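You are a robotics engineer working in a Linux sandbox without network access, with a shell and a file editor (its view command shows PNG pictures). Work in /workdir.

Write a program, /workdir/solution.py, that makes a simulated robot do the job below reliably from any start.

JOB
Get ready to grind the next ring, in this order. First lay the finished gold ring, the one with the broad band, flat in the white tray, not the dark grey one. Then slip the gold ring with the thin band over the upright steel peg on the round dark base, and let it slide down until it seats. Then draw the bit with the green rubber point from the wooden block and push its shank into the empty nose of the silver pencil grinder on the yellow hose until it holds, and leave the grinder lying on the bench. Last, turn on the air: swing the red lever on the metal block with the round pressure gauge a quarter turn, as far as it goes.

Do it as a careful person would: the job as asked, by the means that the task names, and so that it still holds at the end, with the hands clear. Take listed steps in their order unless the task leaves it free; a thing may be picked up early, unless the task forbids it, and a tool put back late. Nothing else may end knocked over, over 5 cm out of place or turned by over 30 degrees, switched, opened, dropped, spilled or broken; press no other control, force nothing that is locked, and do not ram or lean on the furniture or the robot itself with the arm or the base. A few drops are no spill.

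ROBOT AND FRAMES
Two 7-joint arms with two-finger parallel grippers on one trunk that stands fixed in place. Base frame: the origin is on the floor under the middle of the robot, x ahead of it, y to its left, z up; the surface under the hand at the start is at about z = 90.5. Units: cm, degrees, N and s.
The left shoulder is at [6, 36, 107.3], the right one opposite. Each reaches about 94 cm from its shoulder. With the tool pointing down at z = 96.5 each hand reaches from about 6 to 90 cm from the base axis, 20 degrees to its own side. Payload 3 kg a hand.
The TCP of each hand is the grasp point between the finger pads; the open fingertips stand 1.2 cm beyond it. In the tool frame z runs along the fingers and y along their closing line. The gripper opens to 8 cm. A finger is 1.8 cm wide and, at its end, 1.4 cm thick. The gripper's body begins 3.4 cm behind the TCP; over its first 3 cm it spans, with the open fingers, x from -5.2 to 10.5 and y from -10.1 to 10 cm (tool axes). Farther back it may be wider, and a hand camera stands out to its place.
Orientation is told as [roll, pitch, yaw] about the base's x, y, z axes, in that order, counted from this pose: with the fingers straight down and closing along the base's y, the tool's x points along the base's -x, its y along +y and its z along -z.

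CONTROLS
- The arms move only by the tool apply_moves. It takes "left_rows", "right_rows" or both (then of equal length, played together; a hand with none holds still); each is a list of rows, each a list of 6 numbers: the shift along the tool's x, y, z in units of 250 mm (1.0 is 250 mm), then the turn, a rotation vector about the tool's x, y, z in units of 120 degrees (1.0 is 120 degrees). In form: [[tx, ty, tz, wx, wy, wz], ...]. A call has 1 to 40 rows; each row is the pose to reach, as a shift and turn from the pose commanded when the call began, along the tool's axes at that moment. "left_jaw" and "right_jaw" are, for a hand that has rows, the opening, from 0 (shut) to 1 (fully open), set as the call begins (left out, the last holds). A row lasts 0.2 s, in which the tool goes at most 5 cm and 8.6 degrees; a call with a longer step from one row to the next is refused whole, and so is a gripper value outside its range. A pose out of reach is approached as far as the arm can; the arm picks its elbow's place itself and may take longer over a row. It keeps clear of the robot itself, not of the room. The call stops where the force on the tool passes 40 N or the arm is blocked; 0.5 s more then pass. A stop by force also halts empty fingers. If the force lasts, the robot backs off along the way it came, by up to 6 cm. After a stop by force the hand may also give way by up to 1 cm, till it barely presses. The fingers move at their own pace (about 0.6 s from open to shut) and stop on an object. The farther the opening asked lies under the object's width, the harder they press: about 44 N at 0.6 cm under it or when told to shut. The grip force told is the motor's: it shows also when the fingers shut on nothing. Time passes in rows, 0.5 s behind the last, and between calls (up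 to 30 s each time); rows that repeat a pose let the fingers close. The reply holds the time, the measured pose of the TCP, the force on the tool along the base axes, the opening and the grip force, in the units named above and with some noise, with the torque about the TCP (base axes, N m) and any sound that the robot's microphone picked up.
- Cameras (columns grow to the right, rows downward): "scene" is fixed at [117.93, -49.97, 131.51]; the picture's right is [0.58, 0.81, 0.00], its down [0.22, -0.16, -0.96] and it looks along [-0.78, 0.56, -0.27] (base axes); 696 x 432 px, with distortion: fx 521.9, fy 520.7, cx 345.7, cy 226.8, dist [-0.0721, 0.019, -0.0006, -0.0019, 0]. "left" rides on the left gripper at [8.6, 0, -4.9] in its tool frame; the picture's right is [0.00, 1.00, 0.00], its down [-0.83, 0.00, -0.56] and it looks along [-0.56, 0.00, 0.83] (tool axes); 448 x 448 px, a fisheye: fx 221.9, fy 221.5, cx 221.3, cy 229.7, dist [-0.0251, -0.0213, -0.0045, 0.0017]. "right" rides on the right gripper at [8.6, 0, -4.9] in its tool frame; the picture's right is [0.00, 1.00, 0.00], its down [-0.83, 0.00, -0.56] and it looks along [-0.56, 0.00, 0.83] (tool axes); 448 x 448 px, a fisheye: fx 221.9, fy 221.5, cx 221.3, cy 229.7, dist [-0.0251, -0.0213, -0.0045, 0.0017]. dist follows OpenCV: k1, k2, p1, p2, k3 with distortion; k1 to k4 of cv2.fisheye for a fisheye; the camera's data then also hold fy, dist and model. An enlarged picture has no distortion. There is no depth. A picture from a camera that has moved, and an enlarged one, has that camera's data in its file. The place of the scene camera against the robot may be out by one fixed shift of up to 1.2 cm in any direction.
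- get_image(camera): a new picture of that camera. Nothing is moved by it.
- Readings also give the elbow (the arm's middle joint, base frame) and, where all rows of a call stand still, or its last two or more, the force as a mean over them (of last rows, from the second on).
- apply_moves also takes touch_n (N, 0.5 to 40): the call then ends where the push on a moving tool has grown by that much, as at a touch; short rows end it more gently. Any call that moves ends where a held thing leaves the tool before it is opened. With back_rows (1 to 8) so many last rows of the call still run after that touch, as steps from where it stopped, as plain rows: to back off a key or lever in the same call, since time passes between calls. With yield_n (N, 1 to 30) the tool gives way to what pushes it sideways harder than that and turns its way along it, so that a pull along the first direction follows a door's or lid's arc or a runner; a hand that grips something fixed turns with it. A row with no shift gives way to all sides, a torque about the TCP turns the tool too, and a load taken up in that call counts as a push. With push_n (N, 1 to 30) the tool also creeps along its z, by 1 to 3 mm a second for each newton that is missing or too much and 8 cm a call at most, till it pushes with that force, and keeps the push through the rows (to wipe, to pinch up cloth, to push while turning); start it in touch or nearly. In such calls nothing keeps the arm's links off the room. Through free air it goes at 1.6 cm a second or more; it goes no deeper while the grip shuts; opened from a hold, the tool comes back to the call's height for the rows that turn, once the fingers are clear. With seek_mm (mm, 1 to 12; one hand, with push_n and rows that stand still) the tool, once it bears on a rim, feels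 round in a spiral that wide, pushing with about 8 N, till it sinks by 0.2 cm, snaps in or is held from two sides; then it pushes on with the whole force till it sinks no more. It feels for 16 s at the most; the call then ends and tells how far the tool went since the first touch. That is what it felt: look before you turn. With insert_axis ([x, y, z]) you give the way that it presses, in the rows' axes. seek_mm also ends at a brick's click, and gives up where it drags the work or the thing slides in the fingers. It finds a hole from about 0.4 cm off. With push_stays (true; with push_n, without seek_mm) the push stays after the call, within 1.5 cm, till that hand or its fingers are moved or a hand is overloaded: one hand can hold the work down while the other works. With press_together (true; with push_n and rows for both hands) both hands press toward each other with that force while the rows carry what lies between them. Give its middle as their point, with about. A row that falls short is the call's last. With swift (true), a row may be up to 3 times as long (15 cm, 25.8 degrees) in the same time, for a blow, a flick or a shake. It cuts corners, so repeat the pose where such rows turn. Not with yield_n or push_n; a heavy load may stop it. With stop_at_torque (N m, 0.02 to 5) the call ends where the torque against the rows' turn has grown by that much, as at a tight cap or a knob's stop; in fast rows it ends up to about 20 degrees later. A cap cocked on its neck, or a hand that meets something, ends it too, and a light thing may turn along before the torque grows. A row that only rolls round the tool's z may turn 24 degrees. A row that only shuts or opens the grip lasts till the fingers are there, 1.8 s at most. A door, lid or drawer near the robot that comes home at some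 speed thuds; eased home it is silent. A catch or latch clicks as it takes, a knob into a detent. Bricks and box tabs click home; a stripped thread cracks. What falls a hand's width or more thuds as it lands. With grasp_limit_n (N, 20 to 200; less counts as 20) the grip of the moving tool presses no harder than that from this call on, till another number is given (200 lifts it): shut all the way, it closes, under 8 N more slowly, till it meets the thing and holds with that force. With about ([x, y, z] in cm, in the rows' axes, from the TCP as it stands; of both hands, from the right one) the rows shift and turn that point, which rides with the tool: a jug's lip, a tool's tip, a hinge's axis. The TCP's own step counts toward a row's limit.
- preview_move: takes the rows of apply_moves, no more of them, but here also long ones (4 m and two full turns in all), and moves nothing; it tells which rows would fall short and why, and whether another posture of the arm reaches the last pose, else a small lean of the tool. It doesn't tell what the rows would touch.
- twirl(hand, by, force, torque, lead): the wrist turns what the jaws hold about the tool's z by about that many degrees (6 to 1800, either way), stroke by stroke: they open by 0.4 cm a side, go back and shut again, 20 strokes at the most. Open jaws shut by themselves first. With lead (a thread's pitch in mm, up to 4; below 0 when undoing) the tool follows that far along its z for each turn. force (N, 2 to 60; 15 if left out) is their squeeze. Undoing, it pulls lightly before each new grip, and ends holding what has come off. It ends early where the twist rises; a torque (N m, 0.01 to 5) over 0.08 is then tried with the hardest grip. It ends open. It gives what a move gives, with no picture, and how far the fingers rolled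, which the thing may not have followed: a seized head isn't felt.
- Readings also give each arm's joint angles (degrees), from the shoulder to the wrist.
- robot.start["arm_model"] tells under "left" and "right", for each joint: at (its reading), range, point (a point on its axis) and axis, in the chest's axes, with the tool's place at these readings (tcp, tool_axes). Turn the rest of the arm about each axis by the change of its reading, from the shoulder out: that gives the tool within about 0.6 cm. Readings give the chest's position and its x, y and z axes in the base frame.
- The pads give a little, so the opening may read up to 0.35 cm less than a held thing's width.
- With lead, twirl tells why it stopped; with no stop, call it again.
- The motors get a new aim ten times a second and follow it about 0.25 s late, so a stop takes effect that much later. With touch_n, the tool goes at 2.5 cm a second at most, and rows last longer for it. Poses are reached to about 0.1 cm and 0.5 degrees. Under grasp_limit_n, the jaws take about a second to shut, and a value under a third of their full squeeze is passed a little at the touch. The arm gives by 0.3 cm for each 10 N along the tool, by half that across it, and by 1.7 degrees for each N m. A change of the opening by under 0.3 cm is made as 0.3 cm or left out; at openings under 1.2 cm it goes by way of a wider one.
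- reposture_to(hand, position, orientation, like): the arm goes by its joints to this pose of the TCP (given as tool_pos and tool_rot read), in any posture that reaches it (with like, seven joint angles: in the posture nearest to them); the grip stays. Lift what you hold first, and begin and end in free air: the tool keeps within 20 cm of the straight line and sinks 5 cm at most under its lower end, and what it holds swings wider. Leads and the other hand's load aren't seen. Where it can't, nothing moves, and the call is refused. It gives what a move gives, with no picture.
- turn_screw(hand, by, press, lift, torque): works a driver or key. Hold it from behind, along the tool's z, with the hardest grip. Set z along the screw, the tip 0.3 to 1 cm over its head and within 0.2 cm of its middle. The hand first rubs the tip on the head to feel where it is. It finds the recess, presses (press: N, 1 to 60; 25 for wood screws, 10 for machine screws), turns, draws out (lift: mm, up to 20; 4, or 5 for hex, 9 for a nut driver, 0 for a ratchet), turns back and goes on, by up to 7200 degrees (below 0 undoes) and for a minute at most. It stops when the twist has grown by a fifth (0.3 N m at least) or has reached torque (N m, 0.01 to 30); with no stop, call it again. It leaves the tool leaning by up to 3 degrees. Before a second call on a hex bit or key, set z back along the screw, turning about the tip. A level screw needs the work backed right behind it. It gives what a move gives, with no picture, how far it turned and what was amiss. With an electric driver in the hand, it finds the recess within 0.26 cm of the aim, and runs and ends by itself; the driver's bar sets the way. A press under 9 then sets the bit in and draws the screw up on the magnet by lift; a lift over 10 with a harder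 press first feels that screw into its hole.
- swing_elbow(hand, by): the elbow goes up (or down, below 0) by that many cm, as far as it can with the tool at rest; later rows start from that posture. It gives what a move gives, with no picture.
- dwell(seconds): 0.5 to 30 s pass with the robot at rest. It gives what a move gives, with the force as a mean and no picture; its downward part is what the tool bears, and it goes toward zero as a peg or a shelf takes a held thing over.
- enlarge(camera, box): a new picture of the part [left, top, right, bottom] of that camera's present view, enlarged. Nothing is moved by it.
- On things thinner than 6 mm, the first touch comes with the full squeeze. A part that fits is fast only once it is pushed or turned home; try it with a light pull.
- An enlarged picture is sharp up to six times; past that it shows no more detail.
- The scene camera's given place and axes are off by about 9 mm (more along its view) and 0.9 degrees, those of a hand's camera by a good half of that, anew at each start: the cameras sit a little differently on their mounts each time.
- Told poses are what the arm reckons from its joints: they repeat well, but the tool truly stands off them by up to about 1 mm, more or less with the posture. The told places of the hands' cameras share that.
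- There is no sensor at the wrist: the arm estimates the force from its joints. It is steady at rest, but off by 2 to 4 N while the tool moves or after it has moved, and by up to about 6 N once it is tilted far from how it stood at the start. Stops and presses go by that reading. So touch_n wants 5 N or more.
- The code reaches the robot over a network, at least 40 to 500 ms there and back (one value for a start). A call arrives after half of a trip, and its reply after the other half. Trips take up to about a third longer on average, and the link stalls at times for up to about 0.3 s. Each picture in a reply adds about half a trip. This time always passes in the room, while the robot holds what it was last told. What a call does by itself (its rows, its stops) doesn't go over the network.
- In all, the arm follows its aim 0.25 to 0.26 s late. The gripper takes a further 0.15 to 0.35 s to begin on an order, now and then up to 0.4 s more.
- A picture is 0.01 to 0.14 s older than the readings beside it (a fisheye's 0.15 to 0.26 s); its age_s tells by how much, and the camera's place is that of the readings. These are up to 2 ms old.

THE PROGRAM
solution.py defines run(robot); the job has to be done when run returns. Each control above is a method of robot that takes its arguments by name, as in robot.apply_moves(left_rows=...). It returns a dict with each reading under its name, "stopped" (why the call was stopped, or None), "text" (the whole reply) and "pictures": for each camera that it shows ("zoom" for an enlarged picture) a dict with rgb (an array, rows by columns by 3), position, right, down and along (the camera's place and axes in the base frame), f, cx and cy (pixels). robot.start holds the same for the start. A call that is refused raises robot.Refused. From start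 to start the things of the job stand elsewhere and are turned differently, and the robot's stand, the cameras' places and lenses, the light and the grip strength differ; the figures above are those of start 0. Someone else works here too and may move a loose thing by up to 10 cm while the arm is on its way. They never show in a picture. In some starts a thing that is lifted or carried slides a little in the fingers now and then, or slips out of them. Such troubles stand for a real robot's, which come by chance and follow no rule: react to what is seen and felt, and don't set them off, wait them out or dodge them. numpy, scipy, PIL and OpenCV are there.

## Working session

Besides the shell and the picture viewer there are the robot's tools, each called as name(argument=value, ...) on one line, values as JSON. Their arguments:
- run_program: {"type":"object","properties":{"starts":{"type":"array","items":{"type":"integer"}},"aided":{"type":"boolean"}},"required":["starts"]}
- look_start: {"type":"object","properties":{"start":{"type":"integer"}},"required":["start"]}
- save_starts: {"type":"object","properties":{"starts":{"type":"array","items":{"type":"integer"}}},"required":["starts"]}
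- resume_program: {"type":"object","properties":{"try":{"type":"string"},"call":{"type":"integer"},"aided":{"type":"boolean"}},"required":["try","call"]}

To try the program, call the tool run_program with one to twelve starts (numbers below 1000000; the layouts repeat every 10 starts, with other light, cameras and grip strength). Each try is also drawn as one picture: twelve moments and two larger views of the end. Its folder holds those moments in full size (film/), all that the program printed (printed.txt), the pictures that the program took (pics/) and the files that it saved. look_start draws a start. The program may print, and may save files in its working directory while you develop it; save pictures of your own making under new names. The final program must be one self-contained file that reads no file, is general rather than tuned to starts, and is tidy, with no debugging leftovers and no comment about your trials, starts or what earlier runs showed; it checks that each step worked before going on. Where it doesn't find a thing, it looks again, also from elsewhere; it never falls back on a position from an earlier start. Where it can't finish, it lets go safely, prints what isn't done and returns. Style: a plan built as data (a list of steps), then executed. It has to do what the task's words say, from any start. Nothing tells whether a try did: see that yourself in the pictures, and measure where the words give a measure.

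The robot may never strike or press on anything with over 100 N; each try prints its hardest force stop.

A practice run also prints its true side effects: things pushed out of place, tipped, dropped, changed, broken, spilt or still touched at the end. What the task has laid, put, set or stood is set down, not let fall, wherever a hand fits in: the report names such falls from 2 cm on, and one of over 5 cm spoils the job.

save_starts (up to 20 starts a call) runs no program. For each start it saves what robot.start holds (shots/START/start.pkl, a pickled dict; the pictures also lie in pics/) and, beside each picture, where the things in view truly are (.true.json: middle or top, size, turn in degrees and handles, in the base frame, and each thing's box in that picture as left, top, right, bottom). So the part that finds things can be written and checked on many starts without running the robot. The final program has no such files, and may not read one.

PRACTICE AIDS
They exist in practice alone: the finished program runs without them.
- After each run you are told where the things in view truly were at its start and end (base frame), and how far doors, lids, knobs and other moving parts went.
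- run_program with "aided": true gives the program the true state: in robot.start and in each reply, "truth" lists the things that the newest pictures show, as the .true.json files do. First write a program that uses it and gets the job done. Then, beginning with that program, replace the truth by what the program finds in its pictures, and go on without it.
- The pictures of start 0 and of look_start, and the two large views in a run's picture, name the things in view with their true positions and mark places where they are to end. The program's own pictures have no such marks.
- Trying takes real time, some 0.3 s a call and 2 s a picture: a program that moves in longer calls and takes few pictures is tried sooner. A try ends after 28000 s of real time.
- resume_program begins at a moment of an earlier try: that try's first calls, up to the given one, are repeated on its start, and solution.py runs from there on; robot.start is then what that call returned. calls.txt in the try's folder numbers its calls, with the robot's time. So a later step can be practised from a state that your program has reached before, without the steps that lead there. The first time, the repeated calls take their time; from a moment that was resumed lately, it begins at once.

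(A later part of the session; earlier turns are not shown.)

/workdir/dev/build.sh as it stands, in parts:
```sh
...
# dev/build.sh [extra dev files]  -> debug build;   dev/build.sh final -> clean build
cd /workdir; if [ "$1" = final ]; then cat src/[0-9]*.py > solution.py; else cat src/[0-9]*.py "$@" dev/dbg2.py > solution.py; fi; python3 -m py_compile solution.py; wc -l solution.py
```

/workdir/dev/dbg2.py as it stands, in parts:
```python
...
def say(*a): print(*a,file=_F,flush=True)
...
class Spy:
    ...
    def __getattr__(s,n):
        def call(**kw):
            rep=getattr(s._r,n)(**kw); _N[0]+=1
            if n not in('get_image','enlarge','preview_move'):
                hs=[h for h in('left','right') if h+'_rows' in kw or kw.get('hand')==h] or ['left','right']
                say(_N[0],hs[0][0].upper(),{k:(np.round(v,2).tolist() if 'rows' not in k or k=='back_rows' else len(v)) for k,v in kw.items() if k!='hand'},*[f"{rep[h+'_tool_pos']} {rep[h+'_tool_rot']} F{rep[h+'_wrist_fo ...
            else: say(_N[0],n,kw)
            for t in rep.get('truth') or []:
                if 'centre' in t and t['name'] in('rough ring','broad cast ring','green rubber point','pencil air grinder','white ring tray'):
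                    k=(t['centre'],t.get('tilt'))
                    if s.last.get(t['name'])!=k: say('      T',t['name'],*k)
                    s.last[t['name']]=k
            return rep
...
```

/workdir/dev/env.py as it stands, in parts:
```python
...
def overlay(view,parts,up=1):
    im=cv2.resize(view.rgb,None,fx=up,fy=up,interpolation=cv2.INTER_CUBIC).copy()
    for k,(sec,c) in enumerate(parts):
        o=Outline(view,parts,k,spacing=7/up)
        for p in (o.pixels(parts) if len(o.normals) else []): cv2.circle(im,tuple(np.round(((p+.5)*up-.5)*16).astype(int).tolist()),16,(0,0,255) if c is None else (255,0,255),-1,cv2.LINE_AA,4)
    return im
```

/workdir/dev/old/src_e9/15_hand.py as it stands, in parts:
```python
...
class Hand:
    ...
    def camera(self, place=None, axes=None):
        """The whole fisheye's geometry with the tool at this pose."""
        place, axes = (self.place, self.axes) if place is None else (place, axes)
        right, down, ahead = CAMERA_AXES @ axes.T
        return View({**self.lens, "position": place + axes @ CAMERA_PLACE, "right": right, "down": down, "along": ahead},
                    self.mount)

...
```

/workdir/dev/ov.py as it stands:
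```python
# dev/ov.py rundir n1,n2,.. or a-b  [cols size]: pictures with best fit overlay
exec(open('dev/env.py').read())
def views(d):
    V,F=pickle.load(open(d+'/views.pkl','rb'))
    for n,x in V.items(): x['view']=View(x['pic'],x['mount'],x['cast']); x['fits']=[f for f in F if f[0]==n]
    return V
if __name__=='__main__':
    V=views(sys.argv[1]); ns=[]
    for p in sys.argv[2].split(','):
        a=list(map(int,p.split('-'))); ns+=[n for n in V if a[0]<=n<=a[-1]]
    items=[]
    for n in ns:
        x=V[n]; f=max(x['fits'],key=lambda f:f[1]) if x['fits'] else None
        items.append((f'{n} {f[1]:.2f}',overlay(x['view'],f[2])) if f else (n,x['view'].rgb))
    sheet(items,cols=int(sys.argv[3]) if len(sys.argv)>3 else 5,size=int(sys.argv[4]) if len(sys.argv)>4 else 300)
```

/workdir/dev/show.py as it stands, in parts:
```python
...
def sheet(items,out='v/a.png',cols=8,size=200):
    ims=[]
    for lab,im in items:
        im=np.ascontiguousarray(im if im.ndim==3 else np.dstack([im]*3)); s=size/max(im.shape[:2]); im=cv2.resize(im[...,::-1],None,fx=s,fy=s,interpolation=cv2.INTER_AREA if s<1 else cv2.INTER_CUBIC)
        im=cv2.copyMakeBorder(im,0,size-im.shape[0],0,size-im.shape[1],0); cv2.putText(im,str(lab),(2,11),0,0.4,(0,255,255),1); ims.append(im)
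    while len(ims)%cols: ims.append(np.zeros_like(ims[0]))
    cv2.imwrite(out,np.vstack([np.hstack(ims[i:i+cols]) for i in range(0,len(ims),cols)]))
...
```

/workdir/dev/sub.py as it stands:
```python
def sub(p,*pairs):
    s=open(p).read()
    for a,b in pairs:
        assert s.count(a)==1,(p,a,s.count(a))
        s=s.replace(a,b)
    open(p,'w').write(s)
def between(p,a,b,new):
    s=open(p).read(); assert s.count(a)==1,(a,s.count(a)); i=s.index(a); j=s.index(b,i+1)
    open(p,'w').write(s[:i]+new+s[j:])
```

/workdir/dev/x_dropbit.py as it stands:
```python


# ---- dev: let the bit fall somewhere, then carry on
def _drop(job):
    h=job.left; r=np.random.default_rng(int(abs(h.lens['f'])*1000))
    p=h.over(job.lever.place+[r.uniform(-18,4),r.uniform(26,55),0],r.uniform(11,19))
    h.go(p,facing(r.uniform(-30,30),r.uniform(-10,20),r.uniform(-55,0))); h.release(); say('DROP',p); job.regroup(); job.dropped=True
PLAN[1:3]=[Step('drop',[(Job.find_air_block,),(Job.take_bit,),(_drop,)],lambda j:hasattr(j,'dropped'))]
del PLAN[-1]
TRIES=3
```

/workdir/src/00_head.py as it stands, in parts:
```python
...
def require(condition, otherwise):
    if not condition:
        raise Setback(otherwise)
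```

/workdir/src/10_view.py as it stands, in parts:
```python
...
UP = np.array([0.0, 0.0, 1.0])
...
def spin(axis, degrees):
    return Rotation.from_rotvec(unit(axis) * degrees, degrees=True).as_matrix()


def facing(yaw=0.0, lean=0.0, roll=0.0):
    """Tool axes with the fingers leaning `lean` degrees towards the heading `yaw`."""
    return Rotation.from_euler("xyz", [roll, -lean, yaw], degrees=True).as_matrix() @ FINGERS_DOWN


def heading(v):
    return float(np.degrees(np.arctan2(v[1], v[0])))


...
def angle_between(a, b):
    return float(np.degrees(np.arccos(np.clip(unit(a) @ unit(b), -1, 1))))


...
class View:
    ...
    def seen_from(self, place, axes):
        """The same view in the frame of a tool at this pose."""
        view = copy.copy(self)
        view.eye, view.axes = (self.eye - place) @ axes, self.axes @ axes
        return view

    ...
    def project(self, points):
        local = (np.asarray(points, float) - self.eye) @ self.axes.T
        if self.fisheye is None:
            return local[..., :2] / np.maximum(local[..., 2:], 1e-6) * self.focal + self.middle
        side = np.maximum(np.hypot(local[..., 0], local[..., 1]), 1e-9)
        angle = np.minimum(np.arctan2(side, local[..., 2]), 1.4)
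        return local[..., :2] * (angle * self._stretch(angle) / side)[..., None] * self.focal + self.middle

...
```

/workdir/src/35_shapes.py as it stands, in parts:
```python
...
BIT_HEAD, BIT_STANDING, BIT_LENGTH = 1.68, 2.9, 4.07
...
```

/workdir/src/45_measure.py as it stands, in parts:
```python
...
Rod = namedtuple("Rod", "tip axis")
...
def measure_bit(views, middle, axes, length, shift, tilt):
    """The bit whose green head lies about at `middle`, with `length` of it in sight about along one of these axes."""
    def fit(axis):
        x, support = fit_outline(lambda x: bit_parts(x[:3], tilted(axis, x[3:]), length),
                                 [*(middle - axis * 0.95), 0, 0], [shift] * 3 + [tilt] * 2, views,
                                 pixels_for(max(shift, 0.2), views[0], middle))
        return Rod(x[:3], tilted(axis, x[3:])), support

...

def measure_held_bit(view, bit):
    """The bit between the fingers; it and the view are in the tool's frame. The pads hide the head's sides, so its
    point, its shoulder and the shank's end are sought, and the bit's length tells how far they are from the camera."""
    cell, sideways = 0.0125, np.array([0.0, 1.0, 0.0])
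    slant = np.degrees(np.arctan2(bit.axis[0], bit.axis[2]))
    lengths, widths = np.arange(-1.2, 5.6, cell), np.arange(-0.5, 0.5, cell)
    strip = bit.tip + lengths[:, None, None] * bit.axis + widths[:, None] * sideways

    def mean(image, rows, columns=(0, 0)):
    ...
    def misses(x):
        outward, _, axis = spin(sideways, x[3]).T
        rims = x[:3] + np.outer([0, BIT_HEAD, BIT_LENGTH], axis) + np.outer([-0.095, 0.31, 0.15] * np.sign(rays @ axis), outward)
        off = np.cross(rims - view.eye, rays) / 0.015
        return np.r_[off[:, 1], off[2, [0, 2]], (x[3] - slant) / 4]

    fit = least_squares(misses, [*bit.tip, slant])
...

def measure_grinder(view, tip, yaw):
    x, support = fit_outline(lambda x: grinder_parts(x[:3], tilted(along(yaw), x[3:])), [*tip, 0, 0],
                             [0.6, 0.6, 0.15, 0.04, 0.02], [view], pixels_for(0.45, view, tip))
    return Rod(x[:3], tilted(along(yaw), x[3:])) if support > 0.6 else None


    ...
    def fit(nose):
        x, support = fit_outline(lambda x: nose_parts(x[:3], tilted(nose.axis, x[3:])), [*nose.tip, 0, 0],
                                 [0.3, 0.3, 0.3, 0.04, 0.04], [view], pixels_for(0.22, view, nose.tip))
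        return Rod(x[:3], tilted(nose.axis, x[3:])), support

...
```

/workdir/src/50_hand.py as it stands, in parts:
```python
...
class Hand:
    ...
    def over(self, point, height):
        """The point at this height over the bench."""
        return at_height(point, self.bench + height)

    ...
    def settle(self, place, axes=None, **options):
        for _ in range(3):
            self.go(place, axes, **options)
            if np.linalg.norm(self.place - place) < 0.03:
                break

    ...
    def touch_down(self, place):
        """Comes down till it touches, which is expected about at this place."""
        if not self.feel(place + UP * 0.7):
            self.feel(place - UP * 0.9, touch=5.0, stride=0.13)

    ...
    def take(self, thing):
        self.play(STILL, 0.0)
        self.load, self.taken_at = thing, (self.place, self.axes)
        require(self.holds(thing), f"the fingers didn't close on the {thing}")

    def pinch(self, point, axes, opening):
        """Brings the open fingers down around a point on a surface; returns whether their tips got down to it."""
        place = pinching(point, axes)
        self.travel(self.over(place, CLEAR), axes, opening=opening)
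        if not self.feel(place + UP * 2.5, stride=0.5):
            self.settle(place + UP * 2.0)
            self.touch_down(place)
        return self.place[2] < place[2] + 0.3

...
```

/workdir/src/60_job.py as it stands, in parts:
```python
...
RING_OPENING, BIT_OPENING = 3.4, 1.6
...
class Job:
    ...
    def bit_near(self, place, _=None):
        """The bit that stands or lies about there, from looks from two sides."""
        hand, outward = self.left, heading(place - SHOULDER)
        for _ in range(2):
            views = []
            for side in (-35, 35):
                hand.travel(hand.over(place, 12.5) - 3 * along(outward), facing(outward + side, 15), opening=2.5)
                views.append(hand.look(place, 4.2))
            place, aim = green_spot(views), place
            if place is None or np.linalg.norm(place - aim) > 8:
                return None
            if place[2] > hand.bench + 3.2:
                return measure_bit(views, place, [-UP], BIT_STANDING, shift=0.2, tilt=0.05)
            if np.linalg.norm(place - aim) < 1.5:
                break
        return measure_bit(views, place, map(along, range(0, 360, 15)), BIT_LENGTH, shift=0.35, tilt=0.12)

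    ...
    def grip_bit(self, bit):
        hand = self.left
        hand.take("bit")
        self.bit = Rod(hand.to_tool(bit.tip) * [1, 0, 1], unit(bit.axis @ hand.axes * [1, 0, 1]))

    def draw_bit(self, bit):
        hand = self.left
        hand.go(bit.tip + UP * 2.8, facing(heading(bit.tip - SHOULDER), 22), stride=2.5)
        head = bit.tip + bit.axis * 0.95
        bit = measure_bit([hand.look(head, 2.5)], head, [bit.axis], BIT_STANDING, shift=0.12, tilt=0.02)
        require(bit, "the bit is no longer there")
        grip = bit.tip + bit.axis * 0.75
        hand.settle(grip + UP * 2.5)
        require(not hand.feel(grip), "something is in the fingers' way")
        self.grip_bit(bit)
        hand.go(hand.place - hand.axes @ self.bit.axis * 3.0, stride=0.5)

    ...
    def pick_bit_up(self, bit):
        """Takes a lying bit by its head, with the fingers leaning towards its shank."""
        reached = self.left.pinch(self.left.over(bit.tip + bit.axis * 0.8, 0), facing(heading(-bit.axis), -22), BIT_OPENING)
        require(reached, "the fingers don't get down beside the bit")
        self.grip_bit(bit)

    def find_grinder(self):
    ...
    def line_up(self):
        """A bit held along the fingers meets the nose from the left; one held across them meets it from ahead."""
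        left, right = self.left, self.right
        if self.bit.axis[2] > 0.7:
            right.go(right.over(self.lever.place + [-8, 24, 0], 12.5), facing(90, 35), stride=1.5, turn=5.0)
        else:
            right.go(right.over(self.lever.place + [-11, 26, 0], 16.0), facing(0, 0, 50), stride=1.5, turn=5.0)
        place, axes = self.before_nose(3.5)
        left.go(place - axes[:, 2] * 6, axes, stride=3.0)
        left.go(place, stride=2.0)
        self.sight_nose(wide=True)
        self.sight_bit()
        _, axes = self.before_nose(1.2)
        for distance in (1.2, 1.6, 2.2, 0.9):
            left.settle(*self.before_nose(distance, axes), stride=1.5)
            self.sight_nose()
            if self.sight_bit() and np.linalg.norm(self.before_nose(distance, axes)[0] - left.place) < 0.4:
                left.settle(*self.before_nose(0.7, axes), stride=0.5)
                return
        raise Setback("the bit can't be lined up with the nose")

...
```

```bash
cd /workdir && cat > dev/lg.sh <<'E'
#!/bin/bash
# dev/lg.sh run from-pattern nlines : compact log
sed -n "/$2/,\$p" runs/$1/dbg.txt | grep -v 'get_image' | sed -E "s/'(left|right)_rows': //; s/'(left|right)_jaw'/jaw/; s/ t [0-9.]+$//; s/stopped in row [0-9]+ \((left|right) hand\): the force on the tool changed.*/TOUCH/; s/\{'camera': '(.)[a-z]+', 'box.*/\1/; s/( q[0-9.]+){8,}/ q../" | cut -c1-${4:-150} | head -${3:-60}
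E
chmod +x dev/lg.sh; dev/lg.sh 017_start40 DROP 36; echo; dev/lg.sh 017_start41 DROP 125
```

```text
DROP [ 68.72   9.31 103.13]
67 L {13} [47.93, 49.99, 113.99] [0.0, 9.9, 0.0] F[-1.0, 0.8, 1.4] w1.85  
69 L {7} [47.97, 25.9, 113.97] [0.1, 9.9, 0.0] F[-0.8, 1.6, 1.1] w1.85  
71 L {7} [48.09, 4.05, 114.03] [0.1, 9.9, 0.0] F[-0.3, 0.9, 0.7] w1.85  
73 L {8} [71.97, 14.04, 113.87] [-0.3, -4.7, 0.1] F[-1.1, 0.3, 0.4] w1.85  
75 L {9} [67.97, 42.04, 114.15] [0.2, -5.2, 0.0] F[-0.1, -0.3, -0.2] w1.85  
    search (([66.98  4.34 94.59] 0))
77 L {11, jaw: 0.31} [64.34, 5.69, 102.89] [-0.2, -15.1, -62.4] F[-1.2, 0.7, 1.2] w2.53  
78 enlarge l
79 L {11, jaw: 0.31} [64.29, 5.74, 102.88] [0.0, -15.2, 7.7] F[-0.1, 0.2, 0.4] w2.53  
80 enlarge l
    green_spot None
81 L {13} [40.07, 40.96, 117.15] [0.2, 9.9, -0.2] F[1.2, 0.8, 1.1] w2.53  
83 L {7} [40.06, 16.98, 117.02] [0.0, 10.3, -0.1] F[-0.5, 0.7, 2.2] w2.53  
85 L {7} [40.11, -4.99, 116.98] [-0.1, 10.2, 0.0] F[-0.8, -0.2, 0.9] w2.53  
87 L {8} [63.97, 5.1, 117.19] [0.1, -5.4, 0.4] F[-0.9, 0.3, 0.9] w2.53  
89 L {9} [60.08, 33.05, 116.97] [-0.1, -5.1, -0.1] F[-0.4, -0.2, 0.0] w2.53  
    search ()
91 L {6} [43.99, 43.99, 116.08] [0.0, 10.1, -0.2] F[-0.9, 0.5, 0.4] w2.53  
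93 L {7} [44.05, 20.0, 115.92] [0.1, 10.2, -0.2] F[0.2, 1.0, 0.9] w2.53  
95 L {7} [44.15, -1.98, 116.06] [0.1, 10.0, 0.4] F[-0.4, 1.0, 1.7] w2.53  
97 L {8} [67.97, 7.96, 116.0] [-0.2, -5.3, -0.1] F[-0.2, 0.3, 0.5] w2.53  
99 L {9} [64.04, 36.07, 115.98] [-0.1, -4.7, -0.2] F[-0.2, 0.1, 0.6] w2.53  
    search ()
!!! the green bit can't be found
101 L {7} [47.89, 49.87, 114.09] [0.2, 9.8, 0.5] F[-0.9, -0.1, 1.5] w2.53  
103 L {7} [47.92, 25.95, 113.96] [-0.1, 10.3, -0.4] F[-0.4, 1.2, 1.6] w2.53  
105 L {7} [48.06, 4.01, 114.02] [0.0, 9.8, -0.1] F[-0.6, 1.8, 1.2] w2.53  
107 L {8} [71.96, 14.22, 113.97] [0.2, -4.7, 0.5] F[-0.7, 0.5, 1.0] w2.53  
109 L {9} [68.1, 42.02, 113.97] [-0.1, -5.2, -0.1] F[0.0, -0.3, -0.1] w2.53  
    search (([66.98  4.46 94.59] 0))
111 L {11, jaw: 0.31} [64.27, 5.71, 102.87] [-0.2, -15.1, -62.5] F[-0.9, 2.5, 1.7] w2.53  
112 enlarge l
113 L {11, jaw: 0.31} [64.32, 5.86, 102.88] [0.0, -15.4, 7.7] F[0.1, 1.4, 1.2] w2.53  
114 enlarge l
    green_spot None

DROP [ 63.68  14.42 103.23]
67 L {12} [47.82, 49.97, 114.08] [0.0, 9.7, 0.2] F[1.3, -1.1, -1.4] w1.82  
69 L {7} [47.98, 25.98, 113.92] [0.0, 10.2, -0.2] F[1.3, 1.1, -2.3] w1.82  
71 L {7} [48.04, 3.99, 113.92] [0.0, 9.8, 0.0] F[1.8, 1.0, -1.8] w1.82  
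73 L {8} [72.0, 14.11, 113.98] [-0.2, -4.7, 0.0] F[1.8, 0.9, -1.7] w1.82  
75 L {9} [67.92, 41.96, 114.19] [0.2, -5.3, -0.1] F[1.9, -0.5, -0.6] w1.82  
    search (([61.34 11.54 94.69] 0))
77 L {10, jaw: 0.31} [58.65, 12.7, 102.97] [-0.2, -14.9, -58.8] F[2.0, -0.6, -2.1] w2.53  
78 enlarge l
79 L {11, jaw: 0.31} [58.63, 12.81, 102.97] [0.0, -15.4, 11.3] F[1.0, -0.7, -1.0] w2.53  
80 enlarge l
    green_spot [61.05 10.97 90.77]
81 L {11, jaw: 0.31} [58.34, 12.15, 102.99] [-0.2, -14.8, -58.7] F[0.3, 0.3, -0.9] w2.53  
82 enlarge l
83 L {11, jaw: 0.31} [58.29, 12.18, 103.02] [0.1, -15.1, 11.0] F[0.8, 0.4, -1.0] w2.53  
84 enlarge l
    green_spot [61.04 11.   90.79]
 q0.33 q0.49 q0.45 q0.42 q0.45 q0.97 q0.97    measure_bit ([61.32 10.09 90.86] [-0.33  0.94 -0.01])
    search (([47.5  31.5  90.49] 0))
    search (([38.4   5.8  92.29] 0))
    search (([41.25 50.75 91.69] 18))
85 L {13, jaw: 0.2} [60.99, 11.05, 101.96] [-0.2, -0.2, -70.2] F[-1.1, 0.9, -1.2] w1.61  
86 L {'touch_n': 8.0, 17} [61.03, 11.02, 94.22] [-0.1, -0.2, -70.2] F[1.1, 1.1, 1.2] w1.61  
87 L {2} [60.92, 11.02, 93.65] [-0.2, -0.2, -70.2] F[1.8, 0.9, 0.0] w1.61  
88 L {2} [61.03, 11.01, 93.67] [-0.1, -0.2, -70.2] F[1.1, 0.8, -0.6] w1.61  
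89 L {2} [61.03, 11.13, 93.75] [-0.1, -0.2, -70.2] F[1.9, 0.5, -0.6] w1.61  
90 L {'touch_n': 8.0, 5} [61.03, 11.08, 93.55] [-0.1, -0.2, -70.2] F[0.7, 0.7, 0.4] w1.61 TOUCH
    search (([38.4   5.8  92.29] 0))
    search (([41.25 50.75 91.69] 18))
91 L {6} [60.96, 11.11, 101.95] [-0.1, -0.2, -70.2] F[0.7, 0.7, -1.6] w1.61  
92 L {2, jaw: 0.2} [60.63, 12.11, 102.03] [-0.1, -0.2, -70.7] F[0.9, -1.2, -1.6] w1.61  
93 L {'touch_n': 8.0, 17} [60.62, 12.22, 94.15] [-0.2, -0.2, -70.7] F[1.3, -1.2, -0.2] w1.61  
94 L {2} [60.57, 12.23, 93.72] [-0.1, -0.2, -70.7] F[0.7, -0.8, -0.5] w1.61  
95 L {2} [60.58, 12.14, 93.74] [-0.1, -0.2, -70.7] F[0.3, -0.2, -0.4] w1.61  
96 L {2} [60.55, 12.13, 93.62] [-0.1, -0.2, -70.7] F[0.6, -0.5, -0.6] w1.61  
97 L {'touch_n': 8.0, 5} [60.57, 12.17, 92.97] [0.1, -0.3, -70.7] F[-0.1, -1.3, -1.4] w1.61 TOUCH
      T pencil air grinder [57.5, -0.3, 91.5] 88
    search (([38.4   5.8  92.29] 0))
    search (([41.25 50.75 91.69] 18))
98 L {6} [60.59, 12.18, 101.93] [0.1, -0.3, -70.7] F[2.2, -0.7, -1.2] w1.61  
99 L {2, jaw: 0.2} [60.25, 13.3, 102.09] [0.1, -0.3, -70.7] F[1.7, -3.1, -0.8] w1.61  
100 L {'touch_n': 8.0, 17} [60.15, 13.28, 94.15] [0.1, -0.3, -70.7] F[1.4, 0.7, 0.3] w1.61  
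101 L {2} [60.18, 13.41, 93.71] [0.1, -0.3, -70.7] F[1.8, -0.2, 0.2] w1.61  
102 L {2} [60.16, 13.29, 93.72] [0.1, -0.3, -70.7] F[1.9, 0.4, 0.1] w1.61  
103 L {2} [60.16, 13.29, 93.72] [0.1, -0.3, -70.7] F[1.9, 0.4, 0.1] w1.61  
104 L {'touch_n': 8.0, 5} [60.2, 13.23, 92.31] [0.1, -0.3, -70.7] F[2.0, 1.0, 0.7] w1.61  
105 L {'touch_n': 5.0, 13} [60.22, 13.26, 91.75] [0.1, -0.3, -70.7] F[1.7, 0.8, 0.4] w1.61 TOUCH
106 L {3, jaw: 0.0} [60.22, 13.27, 91.75] [0.1, -0.3, -70.7] F[1.9, 0.6, 0.2] w0.17  
      T green rubber point [60.7, 12.0, 90.8] 89
107 L {7} [60.2, 13.25, 101.98] [0.1, -0.3, -70.7] F[1.5, 0.9, -1.7] w0.17  
      T green rubber point [60.7, 11.9, 101.1] 89
108 L {34} [47.46, 29.09, 102.1] [0.2, -0.5, 90.2] F[1.4, -1.4, -1.7] w0.17  
      T green rubber point [47.5, 30.3, 101.2] 89
109 L {'touch_n': 8.0, 26} [47.49, 29.12, 92.47] [0.2, -0.5, 90.1] F[0.6, 0.1, -0.5] w0.17  
      T green rubber point [47.6, 30.4, 91.5] 89
110 L {'touch_n': 5.0, 14} [47.49, 29.12, 91.75] [0.2, -0.5, 90.1] F[0.3, -0.2, -0.6] w0.17 TOUCH
      T green rubber point [47.6, 30.4, 90.8] 89
111 L {3, jaw: 0.18} [47.49, 29.12, 91.75] [0.2, -0.5, 90.1] F[0.3, -0.6, -2.2] w1.46  
      T green rubber point [47.6, 30.4, 90.8] 90
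112 L {7} [47.44, 29.1, 101.99] [0.2, -0.5, 90.1] F[1.2, -0.4, -2.5] w1.46  
113 L {19, jaw: 0.31} [44.51, 31.85, 102.94] [-0.1, -14.9, -41.2] F[3.4, -0.9, -0.9] w2.47  
114 enlarge l
115 L {11, jaw: 0.31} [44.59, 31.8, 103.03] [-0.1, -15.0, 29.2] F[2.5, 0.6, -2.0] w2.47  
116 enlarge l
    green_spot [47.39 31.53 90.85]
 q..    measure_bit ([47.55 32.44 90.69] [-0.26 -0.91  0.32])
117 L {9, jaw: 0.2} [47.23, 31.33, 102.02] [0.2, 21.7, 73.6] F[1.2, 2.2, -0.9] w1.58  
118 L {'touch_n': 8.0, 17} [47.18, 31.35, 94.47] [0.2, 21.7, 73.6] F[1.4, 1.2, -0.4] w1.58  
119 L {2} [47.29, 31.34, 93.93] [0.2, 21.6, 73.6] F[1.8, 0.6, -0.3] w1.58  
120 L {2} [47.16, 31.36, 93.93] [0.2, 21.6, 73.6] F[2.8, 0.3, -0.8] w1.58  
121 L {2} [47.29, 31.35, 93.94] [0.2, 21.6, 73.6] F[2.2, 0.0, -1.0] w1.58  
122 L {'touch_n': 8.0, 5} [47.2, 31.39, 92.67] [0.2, 21.7, 73.6] F[3.1, 0.5, 0.3] w1.58  
123 L {'touch_n': 5.0, 14} [47.24, 31.32, 91.99] [0.2, 21.6, 73.6] F[2.9, 0.5, 1.0] w1.58 TOUCH
124 L {3, jaw: 0.0} [47.25, 31.32, 91.98] [0.2, 21.6, 73.6] F[2.8, 0.3, 0.6] w0.49  
      T green rubber point [47.1, 30.5, 91.3] 84
125 L {8} [47.22, 31.36, 103.98] [0.2, 21.6, 73.6] F[1.7, 0.7, -3.4] w0.49  
      T green rubber point [47.1, 30.5, 103.3] 84
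126 L {4} [47.84, 33.52, 109.57] [0.2, 21.6, 73.6] F[0.6, -1.4, -3.9] w0.49  
      T green rubber point [47.7, 32.7, 108.9] 84
127 L {12} [52.06, 34.03, 112.01] [-0.2, -0.1, 0.2] F[0.2, 0.9, -2.0] w0.49  
      T green rubber point [51.6, 34.0, 111.0] 62
128 R {8} [53.96, -6.02, 114.01] [0.0, 4.7, -0.1] F[0.0, -0.4, -0.4] w8.0  
130 R {5} [66.05, -10.03, 113.93] [0.1, -7.8, 0.0] F[-1.1, -0.6, 0.3] w8.0  
    search (([65.   -1.   91.43] 357) ([ 55.75 -24.5   91.43] 192))
132 R {5, jaw: 0.42} [60.13, -0.69, 106.48] [-0.3, 14.9, -3.1] F[0.5, -0.2, -0.4] w3.44  
133 enlarge r
    search (([64.75 -0.75 91.43] 357))
 q0.94    measure_grinder ([65.04 -0.71 91.42] [ 1.   -0.06 -0.01])
134 R {5} [58.23, -0.29, 95.61] [0.0, 0.3, -3.2] F[-0.5, -0.4, 1.4] w3.44  
135 R {'touch_n': 8.0, 9} [58.29, -0.37, 92.4] [0.0, 0.3, -3.2] F[-2.8, 0.3, -0.4] w3.44  
136 R {'touch_n': 5.0, 14} [58.21, -0.32, 91.75] [0.0, 0.3, -3.2] F[-1.6, -1.0, 0.4] w3.44 TOUCH
137 R {2} [58.24, -0.35, 91.84] [0.0, 0.3, -3.2] F[-1.4, -0.7, -0.1] w3.44  
138 R {3, jaw: 0.0} [58.23, -0.35, 91.84] [0.0, 0.3, -3.2] F[-1.4, -0.7, 0.0] w1.46  
      T pencil air grinder [57.5, -0.3, 91.5] 89
139 R {5} [58.26, -0.35, 97.88] [0.0, 0.3, -3.2] F[-1.6, 0.2, -2.0] w1.46  
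      T pencil air grinder [57.6, -0.3, 97.5] 89
140 R {12} [53.0, 3.94, 106.5] [50.2, -0.3, -0.1] F[0.1, -0.8, -1.5] w1.46  
      T pencil air grinder [52.3, 4.3, 106.2] 89
141 L {11} [66.07, 9.91, 110.15] [-55.1, 1.9, -2.2] F[3.4, 0.8, -2.7] w0.51  
      T green rubber point [65.5, 8.8, 109.4] 77
142 L {4} [65.93, 4.86, 106.78] [-55.1, 1.9, -2.2] F[3.3, 1.1, -2.2] w0.51  
      T green rubber point [65.4, 3.8, 106.0] 77
143 enlarge l
 q..    measure_nose ([ 59.69   4.08 106.47] [ 1.   -0.    0.04])
144 enlarge l
    measure_held_bit None
145 L {3} [63.44, 4.84, 107.08] [-55.3, -0.8, -2.8] F[3.5, 1.7, -2.4] w0.51  
      T green rubber point [62.9, 3.8, 106.3] 75
146 L {2} [63.45, 4.75, 107.18] [-55.3, -0.8, -2.8] F[3.1, 1.9, -2.8] w0.51  
      T green rubber point [62.9, 3.7, 106.4] 75
147 L {2} [63.45, 4.75, 107.09] [-54.8, -0.7, -2.3] F[3.3, 2.3, -3.2] w0.51  
      T green rubber point [62.9, 3.7, 106.3] 74
148 enlarge l
 q0.67    measure_nose ([ 59.68   4.09 106.43] [ 1.   -0.04  0.03])
149 enlarge l
    measure_held_bit None
150 L {2} [63.74, 4.75, 107.11] [-55.3, -0.8, -2.8] F[2.0, 1.6, -3.4] w0.51  
      T green rubber point [63.2, 3.7, 106.3] 75
151 L {2} [63.84, 4.76, 107.08] [-55.3, -0.8, -2.8] F[1.8, 1.3, -3.7] w0.51  
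      T green rubber point [63.3, 3.7, 106.3] 75
152 L {2} [63.86, 4.66, 107.08] [-54.8, -0.7, -2.3] F[1.8, 1.7, -3.5] w0.51  
      T green rubber point [63.3, 3.6, 106.3] 74
153 enlarge l
 q0.69    measure_nose ([ 59.66   4.08 106.44] [ 1.   -0.04  0.03])
154 enlarge l
```

```bash
cd /workdir && python3 - <<'E'
exec(open('dev/ov.py').read().split("if __name__")[0])
A=views('runs/017_start40'); B=views('runs/017_start41')
def it(V,n):
    x=V[n]; f=max(x['fits'],key=lambda f:f[1]) if x['fits'] else None
    return (f'{n} {f[1]:.2f}',overlay(x['view'],f[2])) if f else (n,x['view'].rgb)
sheet([it(A,n) for n in (72,74,78,80)]+[it(B,n) for n in (82,84,114,116,143,144,148,149)],cols=4,size=420)
E
```

```text
(no output)
```

View /workdir/v/a.png

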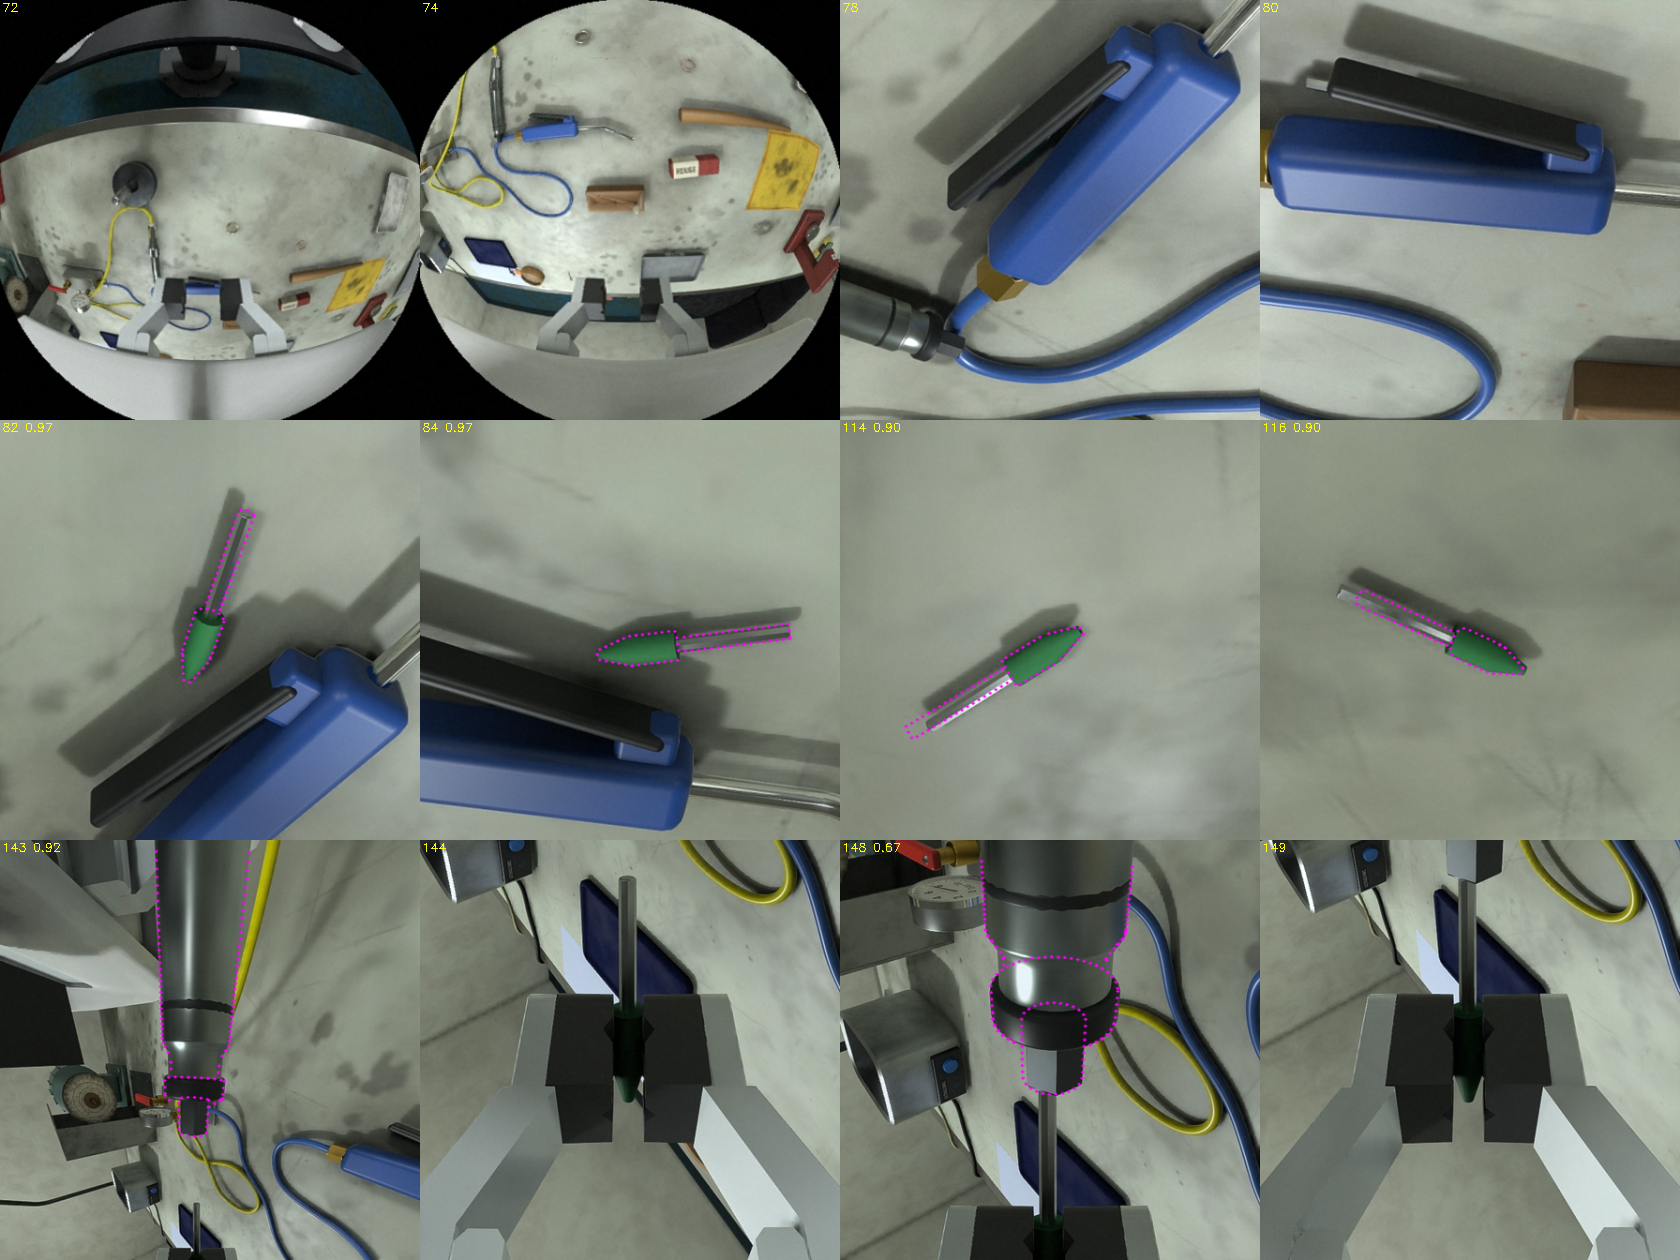

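```bash
cd /workdir && cat > dev/t_held.py <<'E'
exec(open('dev/ov.py').read().split("if __name__")[0])
B=views('runs/017_start41')
x=B[149]; print('true centre in tool',(np.array([62.9,3.7,106.3])-x['place'])@x['axes'], [ (s,round(angle_between(x['axes']@spin([0,1,0],s)[:,2],-UP),1)) for s in (60,65,70,75)])
for n in (144,149,154):
  x=B[n]; v=x['view'].seen_from(x['place'],x['axes'])
  for sl in (55,62,68,74):
    ax=spin([0,1,0],sl)[:,2]; r=measure_held_bit(v,Rod(np.array([-1.3,0,0.3]),ax)); print(n,sl,r and (r.tip,np.degrees(np.arctan2(r.axis[0],r.axis[2])).round(1),r.tip+r.axis*2.03,r.tip+r.axis*BIT_LENGTH))
im=B[149]['view'].rgb; print(im[180:290:10,222], B[149]['cast'])
print(measure_bit([B[114]['view'],B[116]['view']],np.array([47.39,31.53,90.85]),map(along,range(0,360,15)),BIT_LENGTH,0.35,0.04))
E
python3 dev/t_held.py
```

```text
true centre in tool [0.52 0.02 1.33] [(60, 72.6), (65, 75.2), (70, 78.0), (75, 80.7)]
144 55 None
144 62 None
144 68 None
144 74 None
149 55 (array([-1.56, -0.05,  0.53]), np.float64(56.4), array([ 0.13, -0.05,  1.65]), array([ 1.82, -0.05,  2.78]))
149 62 (array([-1.47,  0.  ,  0.5 ]), np.float64(62.4), array([0.33, 0.  , 1.44]), array([2.14, 0.  , 2.39]))
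149 68 None
149 74 None
154 55 None
154 62 None
154 68 None
154 74 None
[[ 10  20  11]
 [  8  20   9]
 [  3  13   5]
 [  2  12   4]
 [  2  10   3]
 [  3  10   3]
 [  4  12   5]
 [  3  12   5]
 [  6  20  10]
 [ 17  36  20]
 [ 96 104  90]] [-0.04  0.11  4.99]
Rod(tip=array([47.46, 32.5 , 90.8 ]), axis=array([-0.09, -0.99,  0.08]))
```

```bash
cd /workdir && cat > dev/t_held.py <<'E'
exec(open('dev/ov.py').read().split("if __name__")[0])
import inspect
src=open('src/45_measure.py').read(); i=src.index('def measure_held_bit'); j=src.index('def measure_grinder')
exec(src[i:j].replace("    good =","    global MARKS; MARKS=view.project(view.eye+rays*9); print('   ',[round(float(s.max()),2) for s in scores],round(fit.cost,2),round(point,2),round(shoulder,2),fit.x,end=' ')\n    good ="))
B=views('runs/017_start41'); items=[]
for n in (144,149,154):
  x=B[n]; v=x['view'].seen_from(x['place'],x['axes'])
  for sl in (64,):
    ax=spin([0,1,0],sl)[:,2]; r=measure_held_bit(v,Rod(np.array([-1.3,0,0.3]),ax)); print(n,sl,r is not None)
    im=np.uint8(255*(v.rgb/255.)**0.6).copy()
    for m in MARKS: cv2.circle(im,tuple(np.round(m).astype(int).tolist()),2,(255,0,255),-1)
    items.append((n,im[:300,75:375]))
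sheet(items,cols=3,size=560)
E
python3 dev/t_held.py
```

```text
    [1.61, 1.35, 3.05] 1.6 0.09 1.96 [-1.07 -0.04  0.32 66.56] 144 64 False
    [1.64, 1.38, 2.75] 0.04 0.06 1.94 [-1.36 -0.02  0.45 64.33] 149 64 True
    [1.6, 1.36, 3.12] 1.67 0.06 1.94 [-1.09 -0.04  0.3  66.6 ] 154 64 False
```

View /workdir/v/a.png

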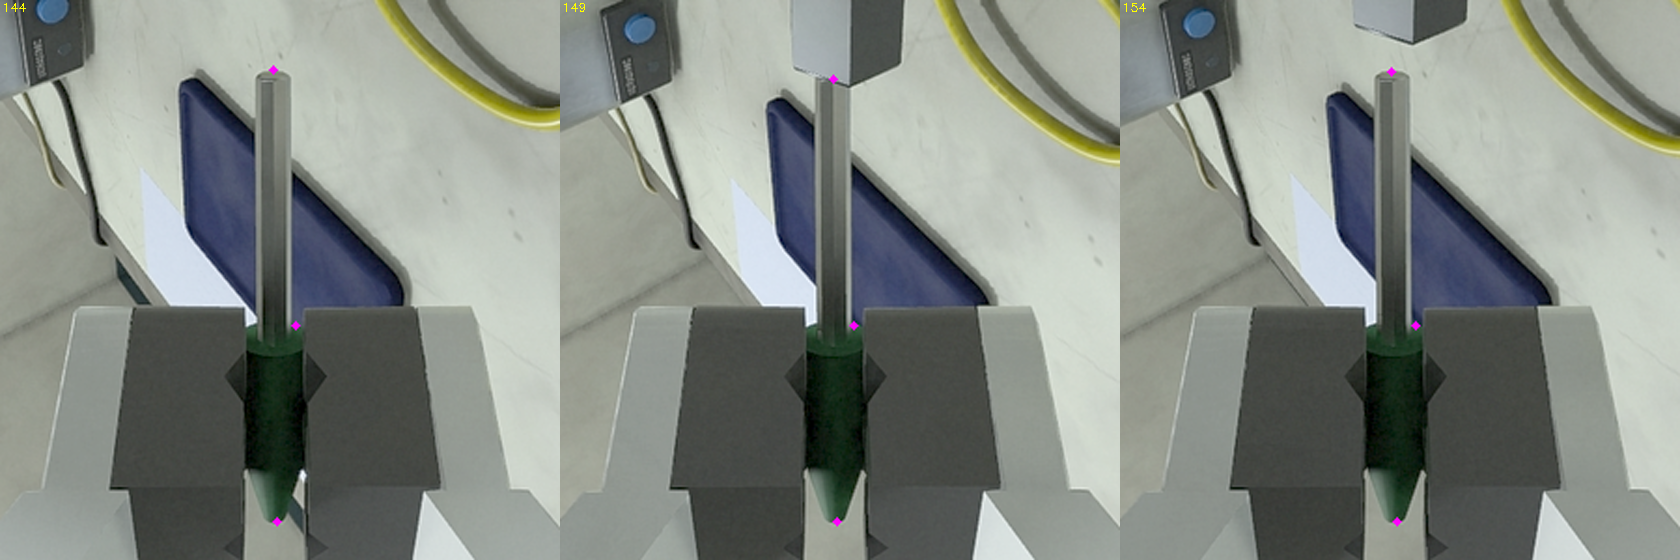

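```bash
cd /workdir && python3 - <<'E'
exec(open('dev/sub.py').read())
J='src/60_job.py'; M='src/45_measure.py'
sub(M,('[shift] * 3 + [tilt] * 2, views,','[shift] * 3 + list(tilt), views,'),
('''        rims = x[:3] + np.outer([0, BIT_HEAD, BIT_LENGTH], axis) + np.outer([-0.095, 0.31, 0.15] * np.sign(rays @ axis), outward)
        off = np.cross(rims - view.eye, rays) / 0.015
        return np.r_[off[:, 1], off[2, [0, 2]], (x[3] - slant) / 4]
''','''        radii = np.where(rays @ axis > 0, [-0.095, 0.31, 0.15], [0.095, -0.24, -0.15])
        rims = x[:3] + np.outer([0, BIT_HEAD, BIT_LENGTH], axis) + np.outer(radii, outward)
        off = np.cross(rims - view.eye, rays) / 0.015
        return np.r_[off[:, 1], off[2, [0, 2]], (x[3] - slant) / 4, (x[:3] + axis - bit.tip - bit.axis) @ outward / 0.2]
'''))
sub(J,('shift=0.2, tilt=0.05)','shift=0.2, tilt=(0.05, 0.05))'),('shift=0.35, tilt=0.12)','shift=0.35, tilt=(0.12, 0.025))'),('shift=0.12, tilt=0.02)','shift=0.12, tilt=(0.02, 0.02))'),
('''        """Takes a lying bit by its head, with the fingers leaning towards its shank."""
        reached = self.left.pinch(self.left.over(bit.tip + bit.axis * 0.8, 0), facing(heading(-bit.axis), -22), BIT_OPENING)
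        require(reached, "the fingers don't get down beside the bit")
        self.grip_bit(bit)
''','''        """Takes a bit that lies flat by its head, with the shank across the fingers and towards the camera."""
        hand = self.left
        reached = hand.pinch(hand.over(bit.tip + bit.axis * 0.9, 0), facing(heading(-bit.axis)), BIT_OPENING)
        require(reached, "the fingers don't get down beside the bit")
        hand.take("bit")
        self.bit = Rod(np.array([-0.9, 0.0, 0.9]), np.array([1.0, 0.0, 0.0]))
'''),
('facing(0, 0, 50)','facing(0, 0, 58)'))
sub('src/50_hand.py',('''            if np.linalg.norm(self.place - place) < 0.03:''','''            if np.linalg.norm(self.place - place) < 0.05:'''),
('''            self.settle(place + UP * 2.0)
            self.touch_down(place)''','''            self.touch_down(place)'''))
sub('dev/dbg2.py',("            else: say(_N[0],n,kw)\n","            else: say(_N[0],n,kw)\n            if 'seek_mm' in kw: say('   TEXT',rep['text'][:900].replace('\\n',' | '),[k for k in rep if not k.startswith(('left','right'))])\n"))
E
dev/build.sh dev/x_dropbit.py
```

```text
1477 solution.py
```

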